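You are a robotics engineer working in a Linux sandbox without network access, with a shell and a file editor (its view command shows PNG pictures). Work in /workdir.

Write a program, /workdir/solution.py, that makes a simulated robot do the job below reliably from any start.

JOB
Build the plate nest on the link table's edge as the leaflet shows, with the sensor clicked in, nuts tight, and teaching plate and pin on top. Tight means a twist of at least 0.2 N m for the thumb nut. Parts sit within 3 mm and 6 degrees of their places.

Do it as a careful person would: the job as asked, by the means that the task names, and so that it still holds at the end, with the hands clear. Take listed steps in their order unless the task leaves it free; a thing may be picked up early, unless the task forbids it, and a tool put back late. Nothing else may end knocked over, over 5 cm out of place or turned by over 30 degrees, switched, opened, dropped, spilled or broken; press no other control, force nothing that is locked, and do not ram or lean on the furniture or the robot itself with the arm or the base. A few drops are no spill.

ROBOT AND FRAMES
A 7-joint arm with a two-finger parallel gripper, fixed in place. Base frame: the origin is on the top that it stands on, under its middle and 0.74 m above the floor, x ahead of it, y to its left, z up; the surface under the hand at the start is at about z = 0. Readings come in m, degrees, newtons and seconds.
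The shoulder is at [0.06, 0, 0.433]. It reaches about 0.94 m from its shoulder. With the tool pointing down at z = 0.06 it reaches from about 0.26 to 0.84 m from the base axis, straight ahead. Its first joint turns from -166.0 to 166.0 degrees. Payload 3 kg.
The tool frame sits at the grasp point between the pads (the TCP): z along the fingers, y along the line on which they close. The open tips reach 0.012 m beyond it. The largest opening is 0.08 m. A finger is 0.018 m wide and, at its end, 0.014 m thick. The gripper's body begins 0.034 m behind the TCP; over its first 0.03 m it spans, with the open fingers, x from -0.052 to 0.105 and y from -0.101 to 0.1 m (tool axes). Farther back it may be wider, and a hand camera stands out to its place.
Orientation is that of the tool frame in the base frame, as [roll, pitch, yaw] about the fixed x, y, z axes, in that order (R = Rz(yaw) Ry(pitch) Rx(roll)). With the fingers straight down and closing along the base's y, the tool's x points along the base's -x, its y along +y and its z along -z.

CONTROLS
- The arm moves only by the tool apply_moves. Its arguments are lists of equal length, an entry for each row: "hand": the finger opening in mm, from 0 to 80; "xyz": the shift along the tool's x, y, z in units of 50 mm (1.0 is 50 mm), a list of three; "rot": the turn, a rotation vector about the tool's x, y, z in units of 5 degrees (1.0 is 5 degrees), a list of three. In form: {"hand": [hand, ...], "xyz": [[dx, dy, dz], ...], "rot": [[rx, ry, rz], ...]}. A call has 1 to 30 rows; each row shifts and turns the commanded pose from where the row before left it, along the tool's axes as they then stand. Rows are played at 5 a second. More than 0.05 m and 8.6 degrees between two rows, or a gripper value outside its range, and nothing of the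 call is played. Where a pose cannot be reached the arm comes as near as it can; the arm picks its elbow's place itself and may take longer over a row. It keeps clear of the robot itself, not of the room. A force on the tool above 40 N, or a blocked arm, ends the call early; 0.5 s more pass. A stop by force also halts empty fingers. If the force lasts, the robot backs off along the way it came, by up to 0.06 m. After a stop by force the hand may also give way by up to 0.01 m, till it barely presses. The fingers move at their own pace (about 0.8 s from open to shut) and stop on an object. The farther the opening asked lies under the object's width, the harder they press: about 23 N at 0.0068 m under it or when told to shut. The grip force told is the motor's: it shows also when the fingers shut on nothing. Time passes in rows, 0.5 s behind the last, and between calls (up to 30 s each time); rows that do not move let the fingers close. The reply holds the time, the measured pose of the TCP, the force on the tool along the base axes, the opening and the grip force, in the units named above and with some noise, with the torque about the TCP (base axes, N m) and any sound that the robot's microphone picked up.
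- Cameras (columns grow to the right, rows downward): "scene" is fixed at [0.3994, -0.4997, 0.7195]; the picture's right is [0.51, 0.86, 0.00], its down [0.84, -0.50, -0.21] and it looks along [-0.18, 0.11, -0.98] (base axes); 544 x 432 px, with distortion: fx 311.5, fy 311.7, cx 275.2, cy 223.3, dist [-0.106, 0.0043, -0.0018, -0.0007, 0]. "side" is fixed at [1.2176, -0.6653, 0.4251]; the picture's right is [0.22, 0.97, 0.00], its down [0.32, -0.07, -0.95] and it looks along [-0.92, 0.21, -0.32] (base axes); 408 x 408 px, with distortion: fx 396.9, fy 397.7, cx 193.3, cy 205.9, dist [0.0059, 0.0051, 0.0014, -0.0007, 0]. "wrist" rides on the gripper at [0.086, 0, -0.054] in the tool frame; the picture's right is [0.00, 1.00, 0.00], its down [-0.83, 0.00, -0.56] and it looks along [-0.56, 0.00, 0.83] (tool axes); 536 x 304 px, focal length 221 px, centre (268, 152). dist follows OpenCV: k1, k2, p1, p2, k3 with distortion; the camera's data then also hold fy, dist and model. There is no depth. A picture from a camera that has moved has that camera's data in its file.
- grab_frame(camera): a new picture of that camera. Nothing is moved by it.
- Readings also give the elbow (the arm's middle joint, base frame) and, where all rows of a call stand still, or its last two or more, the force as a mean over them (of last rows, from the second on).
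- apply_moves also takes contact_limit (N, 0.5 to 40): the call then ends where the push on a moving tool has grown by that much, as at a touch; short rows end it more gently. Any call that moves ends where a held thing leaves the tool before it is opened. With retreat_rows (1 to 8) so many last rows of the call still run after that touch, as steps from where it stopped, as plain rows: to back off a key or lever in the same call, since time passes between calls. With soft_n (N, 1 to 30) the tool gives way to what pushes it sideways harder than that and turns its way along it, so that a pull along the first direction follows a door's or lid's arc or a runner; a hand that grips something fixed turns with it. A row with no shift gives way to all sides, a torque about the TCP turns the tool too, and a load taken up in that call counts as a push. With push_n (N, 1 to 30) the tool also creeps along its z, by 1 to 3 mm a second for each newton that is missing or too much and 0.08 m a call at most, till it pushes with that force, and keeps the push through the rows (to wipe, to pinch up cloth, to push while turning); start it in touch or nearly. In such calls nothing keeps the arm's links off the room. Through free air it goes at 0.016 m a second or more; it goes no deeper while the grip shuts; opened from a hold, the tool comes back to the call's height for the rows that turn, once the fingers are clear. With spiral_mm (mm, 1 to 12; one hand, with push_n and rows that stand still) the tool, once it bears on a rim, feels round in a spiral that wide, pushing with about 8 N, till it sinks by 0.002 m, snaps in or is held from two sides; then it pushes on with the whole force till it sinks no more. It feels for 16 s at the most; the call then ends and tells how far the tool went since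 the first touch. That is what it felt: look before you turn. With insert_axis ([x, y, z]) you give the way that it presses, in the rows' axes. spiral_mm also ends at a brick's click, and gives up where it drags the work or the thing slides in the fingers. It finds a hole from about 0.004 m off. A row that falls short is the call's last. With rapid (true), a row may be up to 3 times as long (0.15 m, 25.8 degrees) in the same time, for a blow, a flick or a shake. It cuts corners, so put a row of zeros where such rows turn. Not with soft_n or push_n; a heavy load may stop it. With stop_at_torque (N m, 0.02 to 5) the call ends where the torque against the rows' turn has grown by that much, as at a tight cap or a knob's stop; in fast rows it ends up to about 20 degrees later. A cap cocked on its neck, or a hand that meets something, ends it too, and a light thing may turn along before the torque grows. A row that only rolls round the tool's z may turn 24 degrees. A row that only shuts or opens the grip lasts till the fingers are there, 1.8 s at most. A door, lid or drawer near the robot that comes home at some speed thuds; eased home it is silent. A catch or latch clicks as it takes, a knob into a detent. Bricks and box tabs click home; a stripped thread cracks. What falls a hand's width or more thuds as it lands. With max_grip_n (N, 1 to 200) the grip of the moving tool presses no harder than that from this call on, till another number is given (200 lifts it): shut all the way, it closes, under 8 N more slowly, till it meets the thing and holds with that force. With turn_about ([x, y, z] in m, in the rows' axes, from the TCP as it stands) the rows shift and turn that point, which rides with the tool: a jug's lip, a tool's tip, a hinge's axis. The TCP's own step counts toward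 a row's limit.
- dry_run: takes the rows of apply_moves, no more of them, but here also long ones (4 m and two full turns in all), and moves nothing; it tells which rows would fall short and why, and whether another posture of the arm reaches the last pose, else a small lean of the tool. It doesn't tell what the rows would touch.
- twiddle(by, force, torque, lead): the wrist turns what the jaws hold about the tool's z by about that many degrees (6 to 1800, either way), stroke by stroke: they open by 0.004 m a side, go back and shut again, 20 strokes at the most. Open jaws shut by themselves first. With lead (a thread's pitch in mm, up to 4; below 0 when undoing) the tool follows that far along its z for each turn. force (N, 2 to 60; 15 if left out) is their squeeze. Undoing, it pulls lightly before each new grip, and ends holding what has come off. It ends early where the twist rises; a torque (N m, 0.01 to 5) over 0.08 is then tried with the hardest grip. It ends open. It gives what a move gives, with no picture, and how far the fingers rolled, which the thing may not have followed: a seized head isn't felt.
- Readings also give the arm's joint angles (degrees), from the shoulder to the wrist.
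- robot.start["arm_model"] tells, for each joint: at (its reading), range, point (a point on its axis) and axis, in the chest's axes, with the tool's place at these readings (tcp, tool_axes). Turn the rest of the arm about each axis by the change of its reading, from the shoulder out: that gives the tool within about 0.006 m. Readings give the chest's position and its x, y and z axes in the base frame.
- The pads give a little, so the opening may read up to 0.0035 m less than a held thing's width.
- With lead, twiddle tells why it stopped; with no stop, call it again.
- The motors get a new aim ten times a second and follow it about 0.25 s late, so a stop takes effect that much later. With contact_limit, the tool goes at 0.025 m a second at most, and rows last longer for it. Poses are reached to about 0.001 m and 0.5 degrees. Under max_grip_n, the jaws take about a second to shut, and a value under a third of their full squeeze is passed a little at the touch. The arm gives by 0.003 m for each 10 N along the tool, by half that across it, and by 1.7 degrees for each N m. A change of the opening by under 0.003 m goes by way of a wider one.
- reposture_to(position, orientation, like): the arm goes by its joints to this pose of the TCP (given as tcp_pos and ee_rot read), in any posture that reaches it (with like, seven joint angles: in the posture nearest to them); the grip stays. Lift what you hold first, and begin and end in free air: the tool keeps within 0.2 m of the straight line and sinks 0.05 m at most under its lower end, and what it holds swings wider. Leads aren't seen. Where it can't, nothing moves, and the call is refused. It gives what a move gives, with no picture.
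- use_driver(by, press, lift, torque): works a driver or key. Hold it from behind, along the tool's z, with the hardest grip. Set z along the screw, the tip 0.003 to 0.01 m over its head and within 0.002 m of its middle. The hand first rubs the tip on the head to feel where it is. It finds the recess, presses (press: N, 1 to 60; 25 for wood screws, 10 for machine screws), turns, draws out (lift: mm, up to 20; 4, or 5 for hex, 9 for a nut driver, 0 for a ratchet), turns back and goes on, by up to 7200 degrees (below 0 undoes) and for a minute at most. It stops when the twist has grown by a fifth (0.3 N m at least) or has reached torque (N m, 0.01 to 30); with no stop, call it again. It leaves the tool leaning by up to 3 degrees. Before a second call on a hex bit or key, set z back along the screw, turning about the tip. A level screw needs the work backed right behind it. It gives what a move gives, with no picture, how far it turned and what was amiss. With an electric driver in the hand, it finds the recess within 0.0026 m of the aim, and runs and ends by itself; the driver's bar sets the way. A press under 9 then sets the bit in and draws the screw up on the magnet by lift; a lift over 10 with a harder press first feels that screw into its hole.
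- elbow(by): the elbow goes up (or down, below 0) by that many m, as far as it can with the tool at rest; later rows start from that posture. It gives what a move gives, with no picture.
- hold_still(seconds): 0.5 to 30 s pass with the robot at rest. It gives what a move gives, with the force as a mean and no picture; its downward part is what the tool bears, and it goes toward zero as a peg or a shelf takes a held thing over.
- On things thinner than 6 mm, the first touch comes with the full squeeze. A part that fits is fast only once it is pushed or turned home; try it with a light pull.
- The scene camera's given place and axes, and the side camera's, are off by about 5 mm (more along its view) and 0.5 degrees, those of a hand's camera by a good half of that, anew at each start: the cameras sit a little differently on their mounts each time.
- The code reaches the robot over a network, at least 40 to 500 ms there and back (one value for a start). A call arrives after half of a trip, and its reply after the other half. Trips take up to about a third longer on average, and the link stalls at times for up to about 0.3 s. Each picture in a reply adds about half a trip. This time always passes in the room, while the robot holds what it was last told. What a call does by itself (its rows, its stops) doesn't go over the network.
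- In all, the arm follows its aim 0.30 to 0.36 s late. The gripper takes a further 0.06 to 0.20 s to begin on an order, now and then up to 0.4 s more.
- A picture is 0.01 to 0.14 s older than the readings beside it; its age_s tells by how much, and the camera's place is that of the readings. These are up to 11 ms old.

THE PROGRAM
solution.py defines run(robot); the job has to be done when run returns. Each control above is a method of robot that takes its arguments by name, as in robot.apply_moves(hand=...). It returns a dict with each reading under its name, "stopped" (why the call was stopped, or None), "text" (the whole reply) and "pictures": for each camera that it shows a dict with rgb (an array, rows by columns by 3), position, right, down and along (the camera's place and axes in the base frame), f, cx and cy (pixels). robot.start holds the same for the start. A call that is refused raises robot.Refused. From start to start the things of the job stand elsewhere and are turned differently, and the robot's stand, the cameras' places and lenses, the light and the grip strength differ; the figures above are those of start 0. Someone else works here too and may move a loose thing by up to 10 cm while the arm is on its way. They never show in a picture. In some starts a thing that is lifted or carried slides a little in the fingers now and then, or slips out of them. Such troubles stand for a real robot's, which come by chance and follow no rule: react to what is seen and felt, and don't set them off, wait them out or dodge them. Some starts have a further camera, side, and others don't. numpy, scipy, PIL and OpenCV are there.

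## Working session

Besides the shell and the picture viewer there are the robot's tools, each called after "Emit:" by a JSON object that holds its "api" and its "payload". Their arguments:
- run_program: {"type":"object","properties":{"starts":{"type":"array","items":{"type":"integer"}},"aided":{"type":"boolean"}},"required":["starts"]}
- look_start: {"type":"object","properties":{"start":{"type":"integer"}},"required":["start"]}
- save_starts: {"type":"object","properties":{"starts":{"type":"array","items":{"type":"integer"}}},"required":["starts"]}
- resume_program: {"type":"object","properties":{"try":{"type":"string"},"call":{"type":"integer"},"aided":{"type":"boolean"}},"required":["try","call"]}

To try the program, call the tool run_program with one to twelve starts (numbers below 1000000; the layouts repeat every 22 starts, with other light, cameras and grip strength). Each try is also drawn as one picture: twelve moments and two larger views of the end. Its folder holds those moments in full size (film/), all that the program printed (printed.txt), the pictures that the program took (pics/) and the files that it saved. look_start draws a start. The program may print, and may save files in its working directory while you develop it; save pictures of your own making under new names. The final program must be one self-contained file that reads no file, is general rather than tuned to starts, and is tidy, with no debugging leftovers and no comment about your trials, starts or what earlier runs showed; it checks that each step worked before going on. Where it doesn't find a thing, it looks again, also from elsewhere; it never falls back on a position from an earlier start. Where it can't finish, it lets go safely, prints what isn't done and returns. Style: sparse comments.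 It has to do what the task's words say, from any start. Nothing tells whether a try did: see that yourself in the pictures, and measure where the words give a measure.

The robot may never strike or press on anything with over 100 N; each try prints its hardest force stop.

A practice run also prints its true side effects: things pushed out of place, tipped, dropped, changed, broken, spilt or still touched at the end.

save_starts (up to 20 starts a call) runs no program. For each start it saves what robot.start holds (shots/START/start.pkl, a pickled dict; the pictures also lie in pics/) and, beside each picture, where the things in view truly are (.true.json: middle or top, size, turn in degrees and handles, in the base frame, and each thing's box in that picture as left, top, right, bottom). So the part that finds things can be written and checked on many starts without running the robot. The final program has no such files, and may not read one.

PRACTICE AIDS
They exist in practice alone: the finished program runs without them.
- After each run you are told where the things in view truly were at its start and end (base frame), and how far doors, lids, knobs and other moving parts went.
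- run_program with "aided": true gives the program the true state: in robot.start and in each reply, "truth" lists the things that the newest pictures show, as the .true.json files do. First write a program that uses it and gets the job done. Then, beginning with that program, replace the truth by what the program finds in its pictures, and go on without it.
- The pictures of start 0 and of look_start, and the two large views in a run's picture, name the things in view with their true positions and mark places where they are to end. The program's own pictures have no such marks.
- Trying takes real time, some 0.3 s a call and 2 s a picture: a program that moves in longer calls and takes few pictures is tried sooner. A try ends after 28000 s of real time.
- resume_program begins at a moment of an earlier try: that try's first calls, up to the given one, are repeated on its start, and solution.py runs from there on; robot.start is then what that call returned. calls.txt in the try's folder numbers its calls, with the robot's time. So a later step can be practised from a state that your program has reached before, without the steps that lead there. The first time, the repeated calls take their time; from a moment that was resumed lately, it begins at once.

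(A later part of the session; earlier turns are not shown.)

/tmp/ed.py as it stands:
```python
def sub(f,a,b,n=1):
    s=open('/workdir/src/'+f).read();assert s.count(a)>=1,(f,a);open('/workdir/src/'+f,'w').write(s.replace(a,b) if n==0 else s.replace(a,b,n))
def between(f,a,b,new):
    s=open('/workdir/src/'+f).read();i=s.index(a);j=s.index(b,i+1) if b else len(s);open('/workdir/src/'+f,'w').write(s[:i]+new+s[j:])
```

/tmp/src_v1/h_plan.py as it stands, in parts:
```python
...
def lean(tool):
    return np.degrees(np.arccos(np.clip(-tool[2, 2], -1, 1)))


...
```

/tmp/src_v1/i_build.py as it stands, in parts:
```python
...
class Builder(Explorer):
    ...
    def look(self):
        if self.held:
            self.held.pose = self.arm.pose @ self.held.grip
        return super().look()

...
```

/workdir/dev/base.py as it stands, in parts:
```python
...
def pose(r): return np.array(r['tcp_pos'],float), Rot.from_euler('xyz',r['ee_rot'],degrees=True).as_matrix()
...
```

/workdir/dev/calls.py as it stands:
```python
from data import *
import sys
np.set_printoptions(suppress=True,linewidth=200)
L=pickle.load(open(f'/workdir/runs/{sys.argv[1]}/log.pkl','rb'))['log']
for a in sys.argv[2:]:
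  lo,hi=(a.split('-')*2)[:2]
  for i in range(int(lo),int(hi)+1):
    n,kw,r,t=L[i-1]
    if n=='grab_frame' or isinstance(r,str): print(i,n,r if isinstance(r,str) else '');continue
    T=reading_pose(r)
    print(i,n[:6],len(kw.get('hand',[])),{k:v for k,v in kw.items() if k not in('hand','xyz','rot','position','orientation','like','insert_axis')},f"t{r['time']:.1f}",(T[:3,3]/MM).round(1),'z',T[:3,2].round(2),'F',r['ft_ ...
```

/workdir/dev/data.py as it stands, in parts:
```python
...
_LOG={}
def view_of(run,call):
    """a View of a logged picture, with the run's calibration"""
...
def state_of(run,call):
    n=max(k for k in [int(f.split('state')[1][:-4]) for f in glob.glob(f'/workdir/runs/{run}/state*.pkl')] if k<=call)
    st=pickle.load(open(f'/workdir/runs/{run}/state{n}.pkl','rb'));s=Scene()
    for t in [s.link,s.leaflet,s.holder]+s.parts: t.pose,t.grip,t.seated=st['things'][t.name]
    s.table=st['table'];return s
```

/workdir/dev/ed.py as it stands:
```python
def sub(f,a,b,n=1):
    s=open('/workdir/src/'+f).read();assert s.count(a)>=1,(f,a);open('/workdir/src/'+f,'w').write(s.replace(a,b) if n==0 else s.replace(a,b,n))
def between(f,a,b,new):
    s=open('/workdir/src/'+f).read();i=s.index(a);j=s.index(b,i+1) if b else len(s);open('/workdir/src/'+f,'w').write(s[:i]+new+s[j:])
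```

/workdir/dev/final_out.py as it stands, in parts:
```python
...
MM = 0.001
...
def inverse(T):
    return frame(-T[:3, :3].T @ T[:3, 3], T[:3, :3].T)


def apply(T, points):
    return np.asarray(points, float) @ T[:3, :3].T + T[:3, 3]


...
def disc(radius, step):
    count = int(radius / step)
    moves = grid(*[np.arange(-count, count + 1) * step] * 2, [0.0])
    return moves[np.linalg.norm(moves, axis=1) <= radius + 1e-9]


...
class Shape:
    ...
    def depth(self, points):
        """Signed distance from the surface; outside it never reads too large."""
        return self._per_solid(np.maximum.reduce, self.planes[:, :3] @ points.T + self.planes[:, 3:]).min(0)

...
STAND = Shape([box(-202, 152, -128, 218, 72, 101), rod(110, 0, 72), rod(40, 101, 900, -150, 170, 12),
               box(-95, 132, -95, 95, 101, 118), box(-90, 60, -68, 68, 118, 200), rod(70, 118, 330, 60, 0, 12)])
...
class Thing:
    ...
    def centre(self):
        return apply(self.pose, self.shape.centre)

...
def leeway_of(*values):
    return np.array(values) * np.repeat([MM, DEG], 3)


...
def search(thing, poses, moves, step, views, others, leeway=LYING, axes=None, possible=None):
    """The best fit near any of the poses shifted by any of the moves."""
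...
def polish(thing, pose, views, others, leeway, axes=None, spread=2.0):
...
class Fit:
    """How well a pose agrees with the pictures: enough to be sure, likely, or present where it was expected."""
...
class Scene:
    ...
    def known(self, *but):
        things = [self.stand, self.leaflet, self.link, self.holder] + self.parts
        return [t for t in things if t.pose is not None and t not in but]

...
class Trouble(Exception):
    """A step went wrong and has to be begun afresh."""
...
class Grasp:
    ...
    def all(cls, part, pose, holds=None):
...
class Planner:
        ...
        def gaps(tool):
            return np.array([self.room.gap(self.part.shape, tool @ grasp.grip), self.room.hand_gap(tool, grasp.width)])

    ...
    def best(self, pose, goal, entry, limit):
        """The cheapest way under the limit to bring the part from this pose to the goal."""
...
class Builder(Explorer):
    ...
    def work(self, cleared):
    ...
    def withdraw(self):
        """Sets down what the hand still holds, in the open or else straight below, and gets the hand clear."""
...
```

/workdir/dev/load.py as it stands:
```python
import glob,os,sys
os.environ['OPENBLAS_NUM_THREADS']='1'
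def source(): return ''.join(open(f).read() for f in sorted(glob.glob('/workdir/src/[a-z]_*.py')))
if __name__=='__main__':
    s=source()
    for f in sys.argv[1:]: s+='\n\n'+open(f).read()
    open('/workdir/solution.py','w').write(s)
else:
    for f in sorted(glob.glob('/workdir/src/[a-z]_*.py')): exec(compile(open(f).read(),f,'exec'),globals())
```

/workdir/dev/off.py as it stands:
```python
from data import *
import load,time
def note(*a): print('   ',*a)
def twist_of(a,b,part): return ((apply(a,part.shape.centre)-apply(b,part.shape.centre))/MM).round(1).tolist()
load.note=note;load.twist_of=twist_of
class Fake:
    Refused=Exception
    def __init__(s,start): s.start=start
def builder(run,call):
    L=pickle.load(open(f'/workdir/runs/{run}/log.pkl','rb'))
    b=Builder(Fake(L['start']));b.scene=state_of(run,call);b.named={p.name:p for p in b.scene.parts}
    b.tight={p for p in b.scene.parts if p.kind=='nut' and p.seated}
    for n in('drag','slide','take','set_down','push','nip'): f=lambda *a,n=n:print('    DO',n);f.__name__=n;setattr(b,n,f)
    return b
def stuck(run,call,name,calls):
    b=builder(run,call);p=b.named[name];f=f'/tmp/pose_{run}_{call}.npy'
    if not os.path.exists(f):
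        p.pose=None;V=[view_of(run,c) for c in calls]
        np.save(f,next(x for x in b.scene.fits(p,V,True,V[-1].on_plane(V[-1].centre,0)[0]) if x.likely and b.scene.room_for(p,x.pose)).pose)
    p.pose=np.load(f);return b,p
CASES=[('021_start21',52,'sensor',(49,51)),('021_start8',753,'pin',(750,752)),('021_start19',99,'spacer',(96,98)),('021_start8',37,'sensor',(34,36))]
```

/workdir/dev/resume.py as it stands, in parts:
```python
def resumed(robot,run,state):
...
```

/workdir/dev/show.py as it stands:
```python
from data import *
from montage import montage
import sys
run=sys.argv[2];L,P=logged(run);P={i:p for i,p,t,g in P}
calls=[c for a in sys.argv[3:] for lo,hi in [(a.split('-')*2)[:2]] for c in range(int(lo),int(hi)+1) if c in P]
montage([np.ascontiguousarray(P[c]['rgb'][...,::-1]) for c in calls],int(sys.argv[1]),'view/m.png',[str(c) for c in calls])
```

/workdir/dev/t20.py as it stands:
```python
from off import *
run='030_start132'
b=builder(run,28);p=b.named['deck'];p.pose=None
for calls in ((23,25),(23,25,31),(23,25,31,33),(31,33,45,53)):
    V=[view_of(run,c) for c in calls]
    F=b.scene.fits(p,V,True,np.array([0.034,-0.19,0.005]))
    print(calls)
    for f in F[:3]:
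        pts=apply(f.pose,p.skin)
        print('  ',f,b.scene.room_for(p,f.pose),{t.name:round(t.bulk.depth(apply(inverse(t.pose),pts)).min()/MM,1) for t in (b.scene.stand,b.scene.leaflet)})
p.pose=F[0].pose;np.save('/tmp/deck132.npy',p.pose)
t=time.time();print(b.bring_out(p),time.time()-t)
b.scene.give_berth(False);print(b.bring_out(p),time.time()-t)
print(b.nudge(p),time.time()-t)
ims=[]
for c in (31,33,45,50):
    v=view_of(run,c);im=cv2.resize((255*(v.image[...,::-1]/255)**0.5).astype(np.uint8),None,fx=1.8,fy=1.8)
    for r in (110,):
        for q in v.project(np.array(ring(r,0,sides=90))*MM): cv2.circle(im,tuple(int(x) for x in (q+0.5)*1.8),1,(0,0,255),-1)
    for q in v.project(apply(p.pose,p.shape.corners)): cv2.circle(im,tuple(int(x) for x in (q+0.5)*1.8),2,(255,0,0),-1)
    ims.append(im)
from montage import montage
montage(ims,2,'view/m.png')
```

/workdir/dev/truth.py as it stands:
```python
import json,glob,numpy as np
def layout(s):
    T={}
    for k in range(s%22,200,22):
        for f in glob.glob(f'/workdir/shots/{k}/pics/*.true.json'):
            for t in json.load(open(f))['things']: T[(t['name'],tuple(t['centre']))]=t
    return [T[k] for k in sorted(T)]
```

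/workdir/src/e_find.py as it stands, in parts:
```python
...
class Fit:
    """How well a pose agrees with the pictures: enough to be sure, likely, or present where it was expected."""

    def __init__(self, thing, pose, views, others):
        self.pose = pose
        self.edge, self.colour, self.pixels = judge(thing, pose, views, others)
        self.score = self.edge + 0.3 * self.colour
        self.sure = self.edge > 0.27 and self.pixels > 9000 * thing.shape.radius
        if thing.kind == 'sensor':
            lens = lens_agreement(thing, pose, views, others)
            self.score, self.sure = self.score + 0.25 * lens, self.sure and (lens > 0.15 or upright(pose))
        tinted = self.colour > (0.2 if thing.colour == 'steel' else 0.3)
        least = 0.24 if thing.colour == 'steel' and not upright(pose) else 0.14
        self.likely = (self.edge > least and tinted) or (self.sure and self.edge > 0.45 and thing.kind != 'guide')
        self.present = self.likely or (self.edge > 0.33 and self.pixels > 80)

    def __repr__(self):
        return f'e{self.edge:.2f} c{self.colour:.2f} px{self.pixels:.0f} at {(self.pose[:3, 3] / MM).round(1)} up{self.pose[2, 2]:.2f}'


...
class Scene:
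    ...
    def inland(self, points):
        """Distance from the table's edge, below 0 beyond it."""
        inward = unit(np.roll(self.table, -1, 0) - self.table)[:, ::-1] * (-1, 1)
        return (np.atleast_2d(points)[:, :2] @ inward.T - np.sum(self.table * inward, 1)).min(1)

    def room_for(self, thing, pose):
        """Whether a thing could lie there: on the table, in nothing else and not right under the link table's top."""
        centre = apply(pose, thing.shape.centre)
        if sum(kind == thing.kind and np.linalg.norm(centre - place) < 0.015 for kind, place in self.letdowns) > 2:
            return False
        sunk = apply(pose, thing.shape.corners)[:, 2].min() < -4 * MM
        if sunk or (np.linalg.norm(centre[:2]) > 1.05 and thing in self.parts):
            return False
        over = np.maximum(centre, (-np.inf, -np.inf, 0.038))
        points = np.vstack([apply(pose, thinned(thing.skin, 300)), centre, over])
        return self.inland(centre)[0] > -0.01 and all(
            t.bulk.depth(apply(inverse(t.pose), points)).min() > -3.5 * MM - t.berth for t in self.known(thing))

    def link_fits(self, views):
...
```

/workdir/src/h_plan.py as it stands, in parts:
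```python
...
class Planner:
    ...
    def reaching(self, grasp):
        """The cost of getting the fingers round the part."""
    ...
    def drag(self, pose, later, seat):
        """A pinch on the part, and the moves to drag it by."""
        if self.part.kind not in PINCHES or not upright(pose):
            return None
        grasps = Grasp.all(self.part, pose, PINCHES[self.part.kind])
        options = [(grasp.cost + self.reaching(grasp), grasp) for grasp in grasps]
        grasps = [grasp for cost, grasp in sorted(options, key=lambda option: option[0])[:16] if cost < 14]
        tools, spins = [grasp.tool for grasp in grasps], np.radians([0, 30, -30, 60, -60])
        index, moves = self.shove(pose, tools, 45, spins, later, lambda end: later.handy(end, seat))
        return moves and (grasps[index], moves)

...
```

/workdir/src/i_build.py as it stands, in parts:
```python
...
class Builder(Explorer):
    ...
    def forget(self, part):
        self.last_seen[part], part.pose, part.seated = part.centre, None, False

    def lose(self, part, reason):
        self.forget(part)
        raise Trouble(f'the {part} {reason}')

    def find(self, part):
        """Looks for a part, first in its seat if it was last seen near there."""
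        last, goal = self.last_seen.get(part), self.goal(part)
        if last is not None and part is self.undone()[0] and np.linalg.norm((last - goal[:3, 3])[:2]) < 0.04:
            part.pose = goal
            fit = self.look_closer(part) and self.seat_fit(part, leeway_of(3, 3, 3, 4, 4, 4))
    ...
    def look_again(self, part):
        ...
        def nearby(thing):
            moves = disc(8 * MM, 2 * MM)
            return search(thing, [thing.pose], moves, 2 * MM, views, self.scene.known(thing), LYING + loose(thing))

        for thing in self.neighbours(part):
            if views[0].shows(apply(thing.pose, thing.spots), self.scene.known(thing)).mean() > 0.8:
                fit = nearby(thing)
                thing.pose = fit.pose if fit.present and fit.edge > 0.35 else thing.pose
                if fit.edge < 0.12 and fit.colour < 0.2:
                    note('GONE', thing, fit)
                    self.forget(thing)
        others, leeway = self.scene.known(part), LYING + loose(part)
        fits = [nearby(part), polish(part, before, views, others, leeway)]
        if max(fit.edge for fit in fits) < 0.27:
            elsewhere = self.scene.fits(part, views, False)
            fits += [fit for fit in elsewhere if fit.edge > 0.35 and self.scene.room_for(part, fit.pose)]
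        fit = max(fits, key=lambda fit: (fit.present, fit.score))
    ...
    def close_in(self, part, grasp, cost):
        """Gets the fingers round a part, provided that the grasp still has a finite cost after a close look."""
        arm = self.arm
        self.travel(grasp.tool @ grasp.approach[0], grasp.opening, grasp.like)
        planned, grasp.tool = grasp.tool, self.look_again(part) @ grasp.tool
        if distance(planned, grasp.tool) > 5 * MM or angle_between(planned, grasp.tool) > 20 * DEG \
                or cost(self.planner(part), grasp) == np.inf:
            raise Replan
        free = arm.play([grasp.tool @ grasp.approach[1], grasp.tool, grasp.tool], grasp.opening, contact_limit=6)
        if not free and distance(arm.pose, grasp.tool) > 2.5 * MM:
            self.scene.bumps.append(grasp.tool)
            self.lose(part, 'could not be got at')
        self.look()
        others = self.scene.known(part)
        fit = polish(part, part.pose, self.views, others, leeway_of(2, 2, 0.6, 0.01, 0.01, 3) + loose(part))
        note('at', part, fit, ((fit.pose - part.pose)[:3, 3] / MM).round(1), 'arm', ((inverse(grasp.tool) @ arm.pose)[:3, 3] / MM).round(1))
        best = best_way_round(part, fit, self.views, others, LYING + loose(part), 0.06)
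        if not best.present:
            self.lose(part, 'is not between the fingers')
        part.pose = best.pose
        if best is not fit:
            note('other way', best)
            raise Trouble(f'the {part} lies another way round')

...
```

View /workdir/view/m.png

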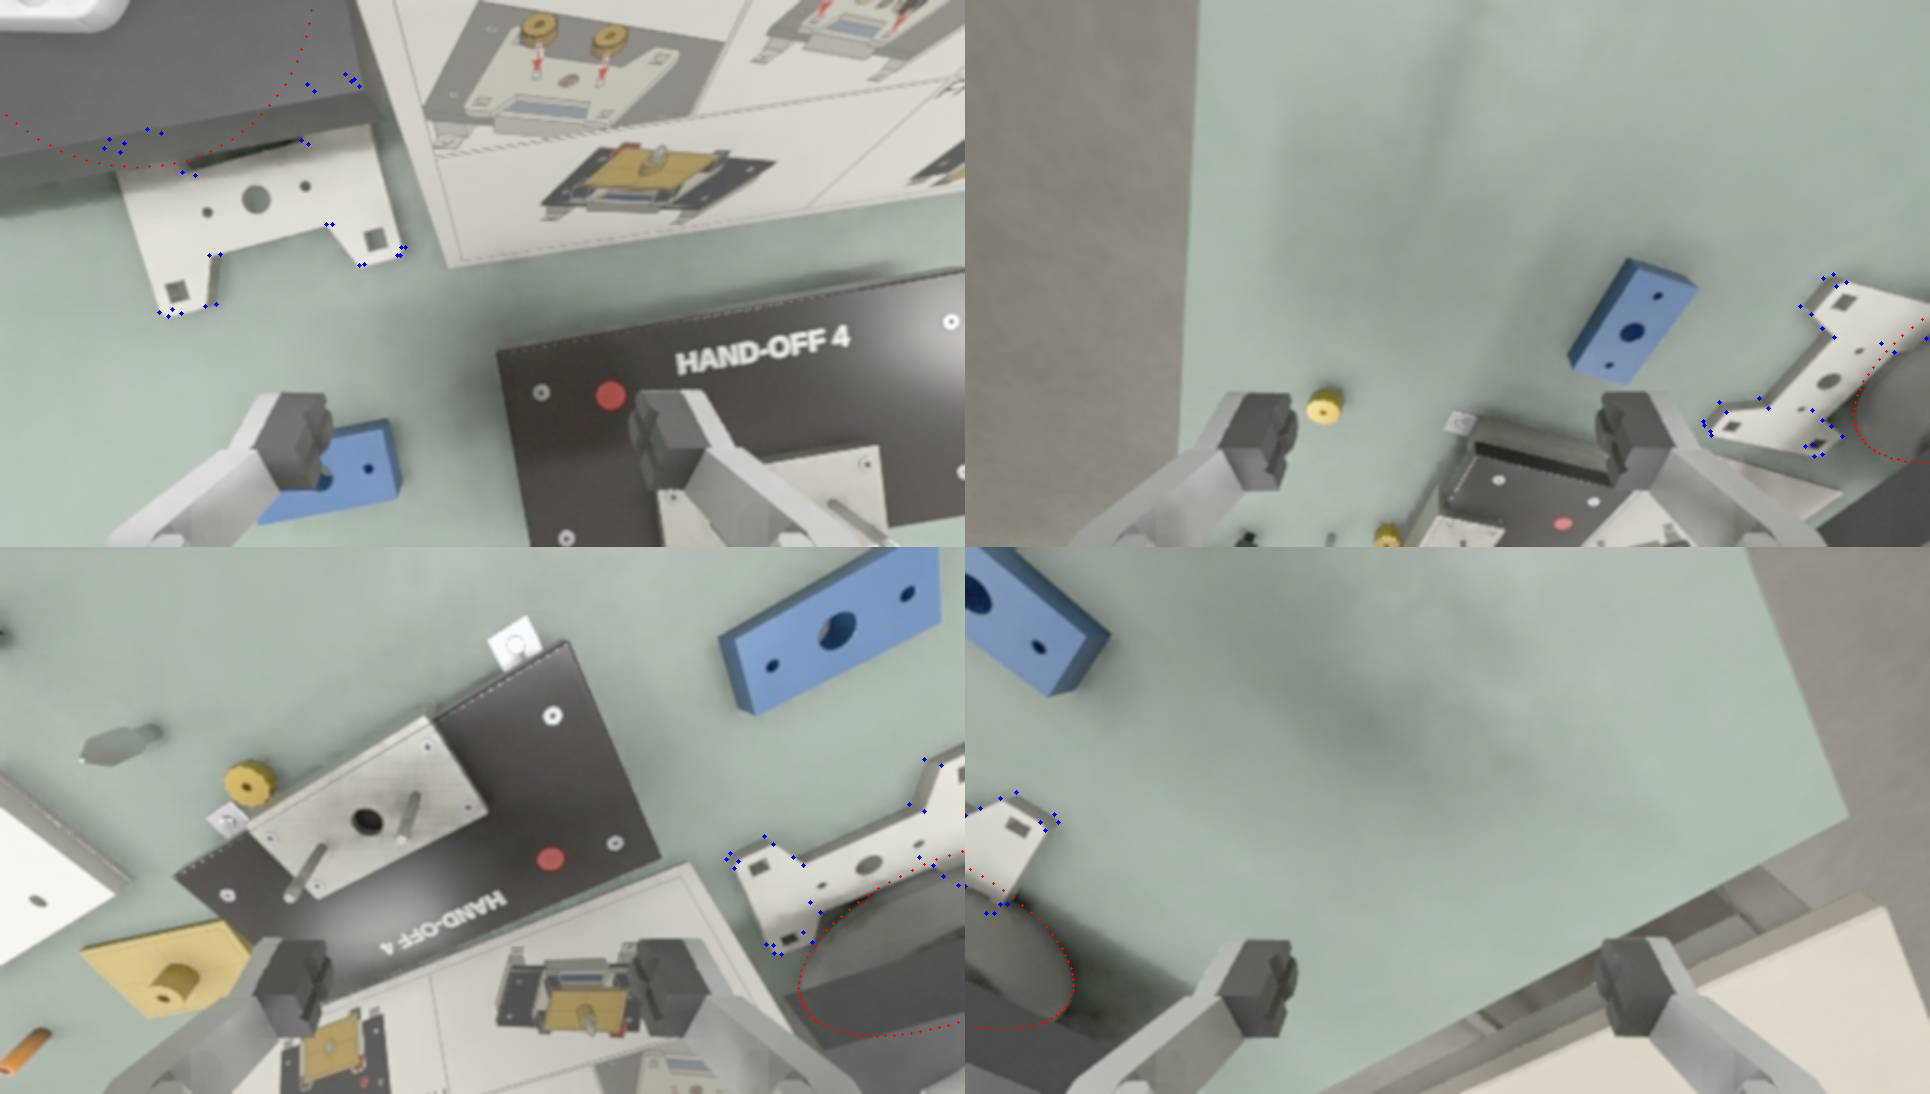

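```bash
cd /workdir && cat > dev/t21.py <<'E'
from off import *
import data,sys
rows=[]
for d in sorted(glob.glob('/workdir/runs/0[23][079]_start*')):
    run=d.split('/')[-1]
    if not os.path.exists(d+'/log.pkl') or not os.path.exists(d+'/notes.txt') or run<'027': continue
    N=open(d+'/notes.txt').read()
    for m in re.finditer(r'\[(\d+)\] hover ([a-z ]+) e.*\n(?:.*STOP.*\n)?\[(\d+)\] at ',N):
        h,name,a=int(m[1]),m[2],int(m[3])
        s=state_of(run,h);p={x.name:x for x in s.parts}[name]
        if p.pose is None: continue
        V=[view_of(run,h),view_of(run,a)];o=s.known(p)
        f=search(p,[p.pose],disc(8*MM,2*MM),2*MM,V[:1],o)
        if not f.present: continue
        j=polish(p,f.pose,V,o,leeway_of(2,2,0.6,0.01,0.01,3));l=Fit(p,j.pose,V[1:],o)
        rows.append((l.edge,l.colour,l.pixels,f.edge,run,a,name,round(p.pose[2,2],1)))
    data._LOG.clear()
print(len(rows))
for r in sorted(rows)[:14]: print('e%.2f c%.2f px%.0f hover %.2f'%r[:4],*r[4:])
print()
for r in sorted(rows,key=lambda r:r[1])[:10]: print('e%.2f c%.2f px%.0f hover %.2f'%r[:4],*r[4:])
E
time python3 dev/t21.py; for s in 135 136 137 138 139 140 141 142 143 144 154; do echo -n "$s: "; awk '/ turn /{l=$0;n++} /seat (first|second) nut/{if(l!=""){print l, "n" n; l="";n=0}}' runs/030_start$s/notes.txt | sed -E 's/.*left ([-0-9.]+) ([-0-9.]+).* (n[0-9]+)/left \1 torque \2 \3;/' | tr '\n' ' '; grep -E " gap [0-9.]+ [0-9.]+" runs/030_start$s/notes.txt | head -1; done
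```

```text
334
e0.00 c0.00 px0 hover 0.24 027_start117 22 pin 1.0
e0.00 c0.00 px0 hover 0.44 029_start124 74 third black guide 0.0
e0.00 c0.00 px0 hover 0.58 027_start113 271 third black guide 1.0
e0.00 c0.00 px0 hover 0.59 029_start123 353 pin 1.0
e0.00 c0.00 px0 hover 0.60 030_start135 275 third black guide 1.0
e0.00 c0.00 px0 hover 0.84 029_start132 31 deck 1.0
e0.06 c0.10 px1789 hover 0.72 030_start132 25 deck 1.0
e0.20 c0.57 px2668 hover 0.75 027_start114 71 deck 1.0
e0.24 c0.66 px2389 hover 0.74 027_start116 59 deck 1.0
e0.27 c0.94 px313 hover 0.57 027_start118 144 second nut 1.0
e0.28 c0.92 px68 hover 0.54 030_start154 33 first nut 1.0
e0.29 c0.57 px194 hover 0.49 027_start116 312 pin 1.0
e0.30 c0.98 px300 hover 0.33 030_start142 23 first nut 1.0
e0.31 c0.98 px293 hover 0.51 030_start142 164 second nut 1.0

e0.00 c0.00 px0 hover 0.58 027_start113 271 third black guide 1.0
e0.00 c0.00 px0 hover 0.24 027_start117 22 pin 1.0
e0.00 c0.00 px0 hover 0.59 029_start123 353 pin 1.0
e0.00 c0.00 px0 hover 0.44 029_start124 74 third black guide 0.0
e0.00 c0.00 px0 hover 0.84 029_start132 31 deck 1.0
e0.36 c0.00 px44 hover 0.55 030_start132 89 first nut 1.0
e0.00 c0.00 px0 hover 0.60 030_start135 275 third black guide 1.0
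e0.06 c0.10 px1789 hover 0.72 030_start132 25 deck 1.0
e0.74 c0.19 px1335 hover 0.66 030_start141 67 deck 1.0
e0.82 c0.34 px1290 hover 0.81 027_start119 69 deck 1.0
135: left 0.0 torque 0.36 n16; left -0.0 torque 0.38 n19; [24] gap 21.5 42.4
136: left 0.0 torque 0.31 n15; left 0.0 torque 0.44 n15; [29] gap 14.6 39.7
137: left -0.0 torque 0.3 n15; left 0.0 torque 0.3 n15; [29] gap 14.7 31.0
138: left 0.1 torque 0.29 n15; left 0.0 torque 0.44 n19; [32] gap 15.1 42.5
139: left 0.0 torque 0.31 n18; left 0.0 torque 0.3 n16; [23] gap 15.2 44.2
140: left 0.0 torque 0.34 n16; left 0.0 torque 0.3 n16; [24] gap 14.8 41.7
141: left -0.0 torque 0.36 n16; left 0.0 torque 0.33 n15; [23] gap 15.3 26.8
142: left -0.0 torque 0.33 n15; left 0.0 torque 0.29 n17; [24] gap 26.6 21.0
143: left 0.1 torque 0.28 n14; left 0.0 torque 0.29 n15; [23] gap 21.4 39.1
144: left 0.0 torque 0.33 n15; left -0.0 torque 0.35 n15; [23] gap 21.6 39.1
154: left -0.0 torque 0.37 n19; left 0.0 torque 0.29 n15; [22] gap 36.0 23.5
real	2m15.482s
user	3m4.690s
sys	0m1.232s
```

```bash
cd /workdir && python3 - <<'E'
exec(open('/workdir/dev/ed.py').read())
sub('e_find.py','''"""How well a pose agrees with the pictures: enough to be sure, likely, or present where it was expected."""''',
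 '''"""How well a pose agrees with the pictures: sure or likely when found; present or gone where it was expected."""''',1)
sub('e_find.py',"""        self.present = self.likely or (self.edge > 0.33 and self.pixels > 80)
""","""        self.present = self.likely or (self.edge > 0.33 and self.pixels > 80)
        self.gone = self.edge < 0.12 and self.colour < 0.2
""",1)
sub('e_find.py',"""        return self.inland(centre)[0] > -0.01 and all(
            t.bulk.depth(apply(inverse(t.pose), points)).min() > -3.5 * MM - t.berth for t in self.known(thing))
""","""        gaps = (t.bulk.depth(apply(inverse(t.pose), points)).min() + t.berth for t in self.known(thing, self.stand))
        return self.inland(centre)[0] > -0.01 and STAND.depth(centre[None])[0] > 2 * MM and all(
            gap > -3.5 * MM for gap in gaps)
""",1)
sub('i_build.py',"if fit.edge < 0.12 and fit.colour < 0.2:","if fit.gone:",1)
sub('i_build.py',"""    def lose(self, part, reason):
        self.forget(part)
        raise Trouble(f'the {part} {reason}')
""","""    def lose(self, part, reason):
        self.forget(part)
        raise Trouble(f'the {part} {reason}')

    def miss(self, part, grasp, reason):
        self.scene.bumps.append(grasp.tool)
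        self.views = []
        self.lose(part, reason)
""",1)
sub('i_build.py',"""            self.scene.bumps.append(grasp.tool)
            self.lose(part, 'could not be got at')
        self.look()
        others = self.scene.known(part)
""","""            self.miss(part, grasp, 'could not be got at')
        view, others = self.look(), self.scene.known(part)
""",1)
sub('i_build.py',"""        if not best.present:
            self.lose(part, 'is not between the fingers')
""","""        newest = Fit(part, best.pose, [view], others)
        if not best.present or (newest.gone and newest.pixels > 150):
            self.views = [view]
            self.lose(part, 'is not between the fingers')
""",1)
sub('i_build.py',"""            self.scene.bumps.append(grasp.tool)
            self.lose(part, 'was missed')
""","""            self.miss(part, grasp, 'was missed')
""",1)
E
sed -i 's/for calls in ((23,25),(23,25,31),(23,25,31,33),(31,33,45,53))/for calls in ((25,),(25,31),(31,),(25,31,33),(31,33,45,53))/' dev/t20.py; python3 dev/t20.py; ls dev/x_*.py; cat dev/x_resume.py 2>/dev/null; cat dev/load.py; ls runs/030_start132/*.pkl
```

```text
(25,)
(25, 31)
   e0.66 c0.66 px891 at [  53.  -141.6   -0. ] up1.00 True {'stand': np.float64(-10.0), 'leaflet': np.float64(22.8)}
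(31,)
   e0.66 c0.66 px891 at [  53.  -141.6   -0. ] up1.00 True {'stand': np.float64(-10.0), 'leaflet': np.float64(22.7)}
(25, 31, 33)
   e0.54 c0.66 px1662 at [  52.3 -141.6    0. ] up1.00 True {'stand': np.float64(-10.0), 'leaflet': np.float64(23.0)}
(31, 33, 45, 53)
   e0.55 c0.66 px3029 at [  52.6 -140.3   -0. ] up1.00 True {'stand': np.float64(-10.0), 'leaflet': np.float64(23.5)}
   e0.06 c0.32 px1260 at [ 273.7 -357.5   51.7] up1.00 True {'stand': np.float64(165.7), 'leaflet': np.float64(90.5)}
   e0.02 c0.14 px970 at [ 322.2 -323.9   44.8] up1.00 True {'stand': np.float64(137.2), 'leaflet': np.float64(40.8)}
    OUT deck inf None ('drag', ((-56.7, -40, 5), (np.float64(1.0), np.float64(-1.8369701987210297e-16), np.float64(0.0)), -20, 0, 0), [-50.0, -100.0, 0.0])
    DO drag
True 3.1315619945526123
    OUT deck inf None ('drag', ((-56.7, -40, 5), (np.float64(1.0), np.float64(-1.8369701987210297e-16), np.float64(0.0)), -20, 0, 0), [-50.0, -75.0, 0.0])
    DO drag
True 4.047609567642212
    NUDGE deck slide None
    NUDGE deck nip None
    NUDGE deck push (44, array([66.,  0.,  0.]))
    DO push
True 8.074311971664429
dev/x_at.py
dev/x_cfg.py
dev/x_drop.py
dev/x_many.py
dev/x_nut.py
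dev/x_push.py
dev/x_refuse.py
dev/x_settle.py
dev/x_survey.py
dev/x_turned.py
import glob,os,sys
os.environ['OPENBLAS_NUM_THREADS']='1'
def source(): return ''.join(open(f).read() for f in sorted(glob.glob('/workdir/src/[a-z]_*.py')))
if __name__=='__main__':
    s=source()
    for f in sys.argv[1:]: s+='\n\n'+open(f).read()
    open('/workdir/solution.py','w').write(s)
else:
    for f in sorted(glob.glob('/workdir/src/[a-z]_*.py')): exec(compile(open(f).read(),f,'exec'),globals())
runs/030_start132/log.pkl
runs/030_start132/state117.pkl
runs/030_start132/state132.pkl
runs/030_start132/state18.pkl
runs/030_start132/state28.pkl
runs/030_start132/state70.pkl
runs/030_start132/state79.pkl
runs/030_start132/state84.pkl
runs/030_start132/state99.pkl
```

```bash
cd /workdir && python3 - <<'E'
exec(open('/workdir/dev/ed.py').read())
sub('e_find.py',"""        gaps = (t.bulk.depth(apply(inverse(t.pose), points)).min() + t.berth for t in self.known(thing, self.stand))
        return self.inland(centre)[0] > -0.01 and STAND.depth(centre[None])[0] > 2 * MM and all(
            gap > -3.5 * MM for gap in gaps)
""","""        gaps = {t: t.bulk.depth(apply(inverse(t.pose), points)).min() + t.berth for t in self.known(thing)}
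        gaps[self.stand] += min(0.2 * thing.shape.radius, 20 * MM)
        return self.inland(centre)[0] > -0.01 and min(gaps.values()) > -3.5 * MM
""",1)
E
python3 dev/t20.py | head -6; cat dev/x_at.py; cat dev/x_cfg.py
```

```text
(25,)
(25, 31)
   e0.66 c0.66 px891 at [  53.  -141.6   -0. ] up1.00 True {'stand': np.float64(-10.0), 'leaflet': np.float64(22.8)}
(31,)
   e0.66 c0.66 px891 at [  53.  -141.6   -0. ] up1.00 True {'stand': np.float64(-10.0), 'leaflet': np.float64(22.7)}
(25, 31, 33)
RUN,STATE,NAME='021_start21',52,'sensor'
SALT=1;CHANCE={}
```

```bash
cd /workdir && cat dev/x_push.py; cat dev/x_drop.py | head -50
```

```text
def run(robot):
    b=resumed(robot,RUN,STATE);p=b.named[NAME]
    undone=b.undone
    b.undone=lambda:[] if p.seated else undone()
    p.pose=p.pose if p.pose is not None else shift(.4,.36,0);b.forget(p);b.find(p)
    for _ in range(3):
        try:
            if b.nudge(p): break
        except Replan: pass
    try: b.work(True)
    except Hopeless as e: print('Stop',e)
    b.withdraw()
_RNG=None
_DROPPED=set()
_line_up=Builder.line_up
def line_up(self,part,goal):
    global _RNG
    _RNG=_RNG or np.random.default_rng(SALT+int(1e4*np.abs(self.robot.start['tcp_pos']).sum()))
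    if part.name not in _DROPPED and _RNG.random()<CHANCE.get(part.kind,1):
        _DROPPED.add(part.name);arm=self.arm
        end=raised(goal@inverse(part.grip),ENTRY[part.kind]*MM+0.02)
        u=_RNG.choice([_RNG.uniform(0.1,1),_RNG.uniform(0.65,1)])
        stop=frame((1-u)*arm.pose[:3,3]+u*end[:3,3],end[:3,:3]);stop[2,3]=max(0.12,end[2,3]) if u>0.4 else 0.12
        stop=stop@turn(y=_RNG.uniform(-8,8)*DEG)
        while self.room().margin(stop,80,part)<8*MM and stop[2,3]<0.25: stop=raised(stop,0.005)
        self.travel(stop)
        way=unit((end-stop)[:3,3]*(1,1,0))*0.012
        if self.room().margin(shift(*3*way)@stop,80,part)<5*MM: way*=0
        note('INJECT',part,round(u,2),(stop[:3,3]/MM).round(),'seat',(goal[:3,3]/MM).round())
        arm.play([shift(*way*i)@stop for i in (1,2,3)],min(part.width+14,80));arm.play([arm.aim]*3,80 if part.width>45 else None);arm.play([raised(arm.aim,0.02)]);arm.grip(0)
        raise Trouble('let go on purpose')
    _DROPPED.add(part.name)
    return _line_up(self,part,goal)
Builder.line_up=line_up
_find=Builder.find
def find(self,part):
    r=_find(self,part)
    t=self.robot.grab_frame(camera='scene').get('truth') or []
    t=t['things'] if isinstance(t,dict) else t
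    note('FOUND',part,r,part.pose is not None and ((part.centre/MM).round(),part.pose[2,:3].round(2)),'truth',[(x.get('centre') or x.get('middle'),x.get('size')) for x in t if part.kind in x['name']])
    return r
Builder.find=find
```

```bash
cd /workdir && grep -l "def resumed" dev/*.py; cat $(grep -l "def resumed" dev/*.py); cat > dev/x_132.py <<'E'
def run(robot):
    b=resumed(robot,'030_start132',28);p=b.named['deck']
    undone=b.undone
    b.undone=lambda:[] if b.named['first nut'] in b.tight else undone()
    try: b.work(False)
    except Hopeless as e: print('Stop',e)
    b.withdraw()
E
python3 dev/load.py $(grep -l "def resumed" dev/*.py) dev/x_132.py dev/rec.py
```

```text
dev/resume.py
def resumed(robot,run,state):
    old=pickle.load(open(f'/workdir/runs/{run}/log.pkl','rb'))['start'];now=robot.start
    robot.start=old;b=Builder(robot);b.arm.take(now,rebase=True)
    st=pickle.load(open(f'/workdir/runs/{run}/state{state}.pkl','rb'));s=b.scene
    for t in [s.link,s.leaflet,s.holder]+s.parts:
        t.pose,t.grip,t.seated=st['things'][t.name]
        if t.name==st['held']: b.held=t;t.width=st.get('width') or HOLDS[t.kind].width
    s.table=st['table'];b.lens.__dict__.update(st['lens']);b.arm.opening=st['opening']
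    b.tight={b.named[n] for n in st.get('tight',[])};b.last_seen={b.named[n]:p for n,p in st.get('last',{}).items()}
    return b
```

Emit:
{"api": "resume_program", "payload": {"try": "030_start132", "call": 28}}

```text
start 132: the program ran to its end; ended at 356 s after 139 calls; force stops 1, the hardest at 40 N; side effects: none; picture: runs/031_start132/film.png
truly, at the start (base frame, m): height spacer middle [0.059, -0.31, 0.009], turned -179.0 degrees; nest deck middle [0.035, -0.192, 0.005], turned -176.0 degrees; corner guide middle [0.68, -0.52, 0.022], turned -105.0 degrees; corner guide middle [0.622, -0.535, 0.022], turned -26.0 degrees; corner guide middle [0.426, -0.524, 0.022], turned -104.0 degrees; corner guide middle [0.471, -0.556, 0.022], turned -5.0 degrees; teaching plate middle [0.542, -0.298, 0.015], turned -16.0 degrees; teaching pin middle [0.398, -0.444, 0.025], turned -105.0 degrees; plate sensor middle [0.727, -0.307, 0.018], turned 177.0 degrees; thumb nut middle [0.203, -0.487, 0.009], turned 57.0 degrees; thumb nut middle [0.366, -0.393, 0.009], turned -44.0 degrees; leaflet middle [0.368, -0.11, 0.133], turned -2.0 degrees
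truly, at the end (base frame, m): height spacer middle [0.3, -0.35, 0.061], turned 180.0 degrees; nest deck middle [0.063, -0.077, 0.005], turned 174.0 degrees; corner guide middle [0.68, -0.52, 0.022], turned -105.0 degrees; corner guide middle [0.622, -0.535, 0.022], turned -26.0 degrees; corner guide middle [0.426, -0.524, 0.022], turned -104.0 degrees; corner guide middle [0.471, -0.556, 0.022], turned -5.0 degrees; teaching plate middle [0.542, -0.298, 0.015], turned -16.0 degrees; teaching pin middle [0.398, -0.444, 0.025], turned -105.0 degrees; plate sensor middle [0.3, -0.35, 0.063], turned -153.0 degrees; thumb nut middle [0.203, -0.487, 0.009], turned 57.0 degrees; thumb nut middle [0.301, -0.54, 0.009], turned 61.0 degrees; leaflet middle [0.368, -0.11, 0.133], turned -2.0 degrees; parts holder middle [0.6, -0.43, 0.01], turned 0.0 degrees
Trying again: the deck was missed.
Stop the deck is nowhere to be seen
cpu 51 real 373 calls 139
```

```bash
cd /workdir && python3 dev/final.py write >/dev/null; cut -c1-230 runs/031_start132/notes.txt | sed -n '1,22p'; python3 dev/calls.py 031_start132 5-22; python3 dev/show.py 3 031_start132 1-30
```

```text
[3] deck e0.67 c0.64 px898 at [  52.  -141.6   -0. ] up1.00
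[5] deck e0.71 c0.67 px1369 at [  52.1 -141.7   -0. ] up1.00
[5] OUT deck inf None ('drag', ((-56.7, -40, 5), (np.float64(1.0), np.float64(-1.8369701987210297e-16), np.float64(0.0)), -20, 0, 0), [-150.0, -125.0, 0.0, 0.0, 0.0, 0.0])
[8] hover deck e0.69 c0.67 px1137 at [  52.5 -140.9   -0. ] up1.00 1 [ 0.4  0.8 -0. ]
[10] at deck e0.60 c0.59 px2348 at [  52.6 -140.7   -0.3] up1.00 [ 0.1  0.3 -0.3] arm [-1.5 -2.9 -1.1]
[11] gap 0.0
[12] TROUBLE the deck was missed
[16] deck None
[18] deck None
[20] deck None
[23] deck None
[26] deck None
[28] deck None
[31] deck None
[34] deck None
[36] deck None
[38] deck None
[40] deck None
[43] deck None
[46] deck None
[48] OUT first nut 3.6 (False, (20, -3, 0), 0.0) None
[51] hover first nut e0.48 c0.97 px160 at [ 366.  -392.3    0. ] up1.00 1 [ 0.2  0.1 -0. ]
5 grab_frame 
6 apply_ 1 {} t62.9 [  40.4 -202.8  199.1] z [ 0.09  0.49 -0.87] F [0.3, -0.1, 0.5] T [-0.06, 0.0, 0.02] gap 50.8  
7 repost 0 {} t67.9 [   0.6 -209.    78. ] z [-0.03  0.34 -0.94] F [0.1, -0.2, -0.1] T [-0.03, -0.01, -0.02] gap 50.8  
8 grab_frame 
9 apply_ 3 {'contact_limit': 6} t72.1 [   2.2 -185.3   18.1] z [-0.03  0.34 -0.94] F [0.1, 0.4, -0.3] T [-0.01, 0.02, -0.03] gap 50.8  
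10 grab_frame 
11 apply_ 2 {} t74.2 [   2.1 -185.3   18.1] z [-0.03  0.34 -0.94] F [0.5, -0.2, 0.1] T [0.0, 0.0, 0.0] gap 0.0  
12 apply_ 1 {} t75.7 [   2.1 -185.3   18.1] z [-0.03  0.34 -0.94] F [-0.3, -0.3, -0.5] T [0.02, 0.0, 0.03] gap 50.5  
13 apply_ 2 {} t77.0 [   1.2 -193.9   39.7] z [-0.03  0.34 -0.94] F [1.0, 0.3, 0.1] T [0.0, -0.02, -0.01] gap 50.5  
14 apply_ 3 {} t78.7 [ -23.1 -268.9  118.5] z [-0.03  0.34 -0.94] F [0.6, -0.6, -0.6] T [0.01, 0.01, 0.03] gap 79.7  
15 repost 0 {} t83.9 [ -40.2 -238.2  153.9] z [ 0.09  0.49 -0.87] F [0.1, 1.4, 0.5] T [-0.03, 0.01, 0.04] gap 79.7  
16 grab_frame 
17 repost 0 {} t86.8 [ 120.  -201.7  154.1] z [-0.25  0.43 -0.87] F [-0.2, -0.2, -0.4] T [0.03, -0.02, -0.01] gap 79.7  
18 grab_frame 
19 repost 0 {} t89.9 [ 296.2 -230.8  154.1] z [-0.47  0.17 -0.87] F [-0.8, 0.1, -0.7] T [0.01, -0.03, 0.05] gap 79.7  
20 grab_frame 
21 apply_ 2 {} t92.2 [ 299.7 -231.3  239.4] z [-0.47  0.17 -0.87] F [-0.8, 0.6, -0.1] T [0.01, 0.0, 0.0] gap 79.7  
22 repost 0 {} t94.4 [243.3 -83.5 323.4] z [-0.47  0.17 -0.87] F [-0.2, 0.1, 0.0] T [0.0, -0.03, 0.0] gap 79.7  
```

View /workdir/view/m.png

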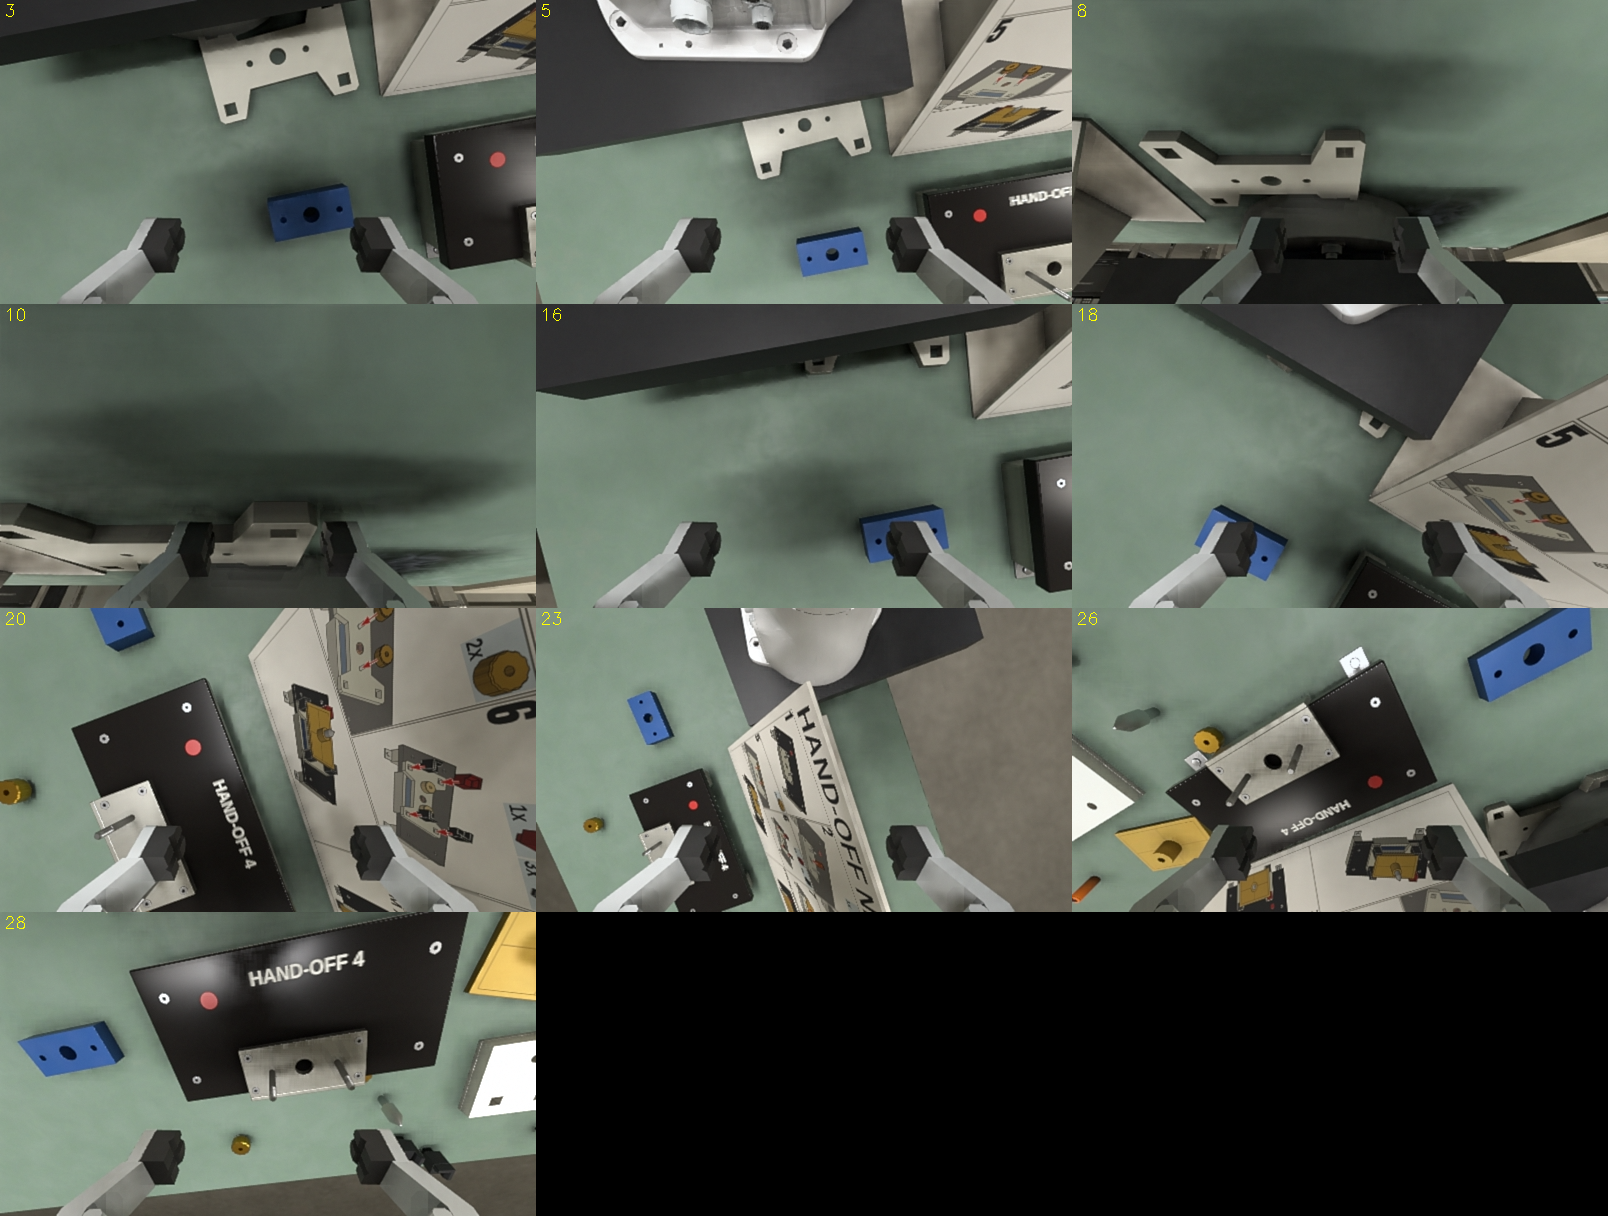

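```bash
cd /workdir && grep -B5 -A3 "passed its limit" runs/031_start132/notes.txt | cut -c1-200; grep -h -A6 "'drag'" runs/0[23]*/notes.txt | grep -E "drag|gap|TROUBLE" | sed -E 's/np.float64//g; s/[0-9.]+e-1[67]/0/g' | cut -c1-170 | head -70; python3 - <<'E'
exec(open('/workdir/dev/ed.py').read())
sub('h_plan.py','''        """A pinch on the part, and the moves to drag it by."""
''','''        """A pinch on the part, and the moves to drag it by. At a middling lean the pads would ride up the taper."""
''',1)
sub('h_plan.py',"""        options = [(grasp.cost + self.reaching(grasp), grasp) for grasp in grasps]
""","""        options = [(grasp.cost + self.reaching(grasp), grasp) for grasp in grasps if not 15 < lean(grasp.tool) < 33]
""",1)
E
python3 dev/t20.py | tail -11 | cut -c1-200
```

```text
[40] deck None
[43] deck None
[46] deck None
[48] OUT first nut 3.6 (False, (20, -3, 0), 0.0) None
[51] hover first nut e0.48 c0.97 px160 at [ 366.  -392.3    0. ] up1.00 1 [ 0.2  0.1 -0. ]
[52] STOP apply_moves stopped in row 3: the force on the tool passed its limit at 40 N (the readings are from after the stop); the commanded pose is now the measu
[53] at first nut e0.51 c0.97 px218 at [ 3.660e+02 -3.923e+02 -1.000e-01] up1.00 [-0.   0.  -0.1] arm [ 0.  -0.8  1.8]
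[54] gap 26.1 20.6
[59] grip  e0.49 [-0.1, 0.0, -0.1, 0.1, 0.0, 0.0] e0.44 [-1.2, 0.0, 0.6, 0.2, -0.3, 0.1] e0.49 [-0.0, 0.0, -0.2, 0.1, 0.1, 0.0]
[16] OUT deck inf None ('drag', ((56.7, 40, 5), ((-1.0), (0), (0.0)), -5, 0, 0), [-87.5, 50.0, 0.0, 0.0, 0.0, 0.0])
[22] gap 35.1 35.4
[23] dragged 33.4 [-0.8, -1.0, -0.4]
[16] OUT deck inf None ('drag', ((56.7, 40, 5), ((-1.0), (0), (0.0)), 0, 0, 0), [-37.5, 75.0, 0.0, 0.0, 0.0, 0.0])
[23] gap 35.5 32.5
[24] dragged 33.7 [-0.5, -1.2, 0.3]
[63] OUT deck inf None ('drag', ((-56.7, -40, 5), ((1.0), (-0), (0.0)), 0, 0, 0), [112.5, -162.5, 0.0, 0.0, 0.0, -30.0])
[70] gap 35.0 21.6
[71] dragged 31.6 [-0.5, -0.4, -0.1]
[15] OUT deck inf None ('drag', ((-56.7, -40, 5), ((-1.0), (0), (0.0)), 10, 0, 0), [-137.5, -87.5, 0.0, -0.0, -0.0, 30.0])
[22] gap 36.4 25.8
[23] dragged 34.099999999999994 [0.0, 0.3, 0.5]
[25] OUT deck inf None ('drag', ((56.7, 40, 5), ((-1.0), (0), (0.0)), -5, 0, 0), [-87.5, 50.0, 0.0, 0.0, 0.0, 0.0])
[32] gap 34.4 32.1
[33] dragged 29.4 [-0.6, 0.3, 0.0]
[16] OUT deck inf None ('drag', ((-56.7, -40, 5), ((-1.0), (0), (0.0)), 10, 0, 0), [-25.0, -25.0, 0.0, -0.0, -0.0, 30.0])
[21] TROUBLE the deck could not be got at
[25] OUT deck inf None ('drag', ((-56.7, 40, 5), ((-1.0), (0), (0.0)), 37, 0, 0), [-25.0, -25.0, 0.0, 0.0, -0.0, 30.0])
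[32] gap 33.1 19.8
[33] dragged 32.099999999999994 [0.2, 1.6, 3.1]
[18] OUT deck inf None ('drag', ((-56.7, -40, 5), ((-1.0), (0), (0.0)), 10, 0, 0), [-25.0, -25.0, 0.0, 0.0, -0.0, 30.0])
[26] gap 0.0
[27] TROUBLE the deck was missed
[15] OUT deck inf None ('drag', ((-56.7, -40, 5), ((-1.0), (0), (0.0)), 10, 0, 0), [-125.0, -50.0, 0.0, 0.0, 0.0, 0.0])
[22] gap 36.0 23.5
[23] dragged 35.0 [1.3, 0.0, -0.8]
[5] OUT deck inf None ('drag', ((-56.7, -40, 5), ((1.0), (-0), (0.0)), -20, 0, 0), [-150.0, -125.0, 0.0, 0.0, 0.0, 0.0])
[11] gap 0.0
[12] TROUBLE the deck was missed
    OUT deck inf None ('drag', ((-56.7, -40, 5), (np.float64(-1.0), np.float64(6.123233995736766e-17), np.float64(0.0)), 37, 0, 0), [-50.0, -100.0, 0.0])
    DO drag
True 2.1953742504119873
    OUT deck inf None ('drag', ((-56.7, -40, 5), (np.float64(-1.0), np.float64(6.123233995736766e-17), np.float64(0.0)), 37, 0, 0), [-50.0, -100.0, 0.0])
    DO drag
True 4.37856912612915
    NUDGE deck slide None
    NUDGE deck nip None
    NUDGE deck push (44, array([66.,  0.,  0.]))
    DO push
True 7.785129547119141
```

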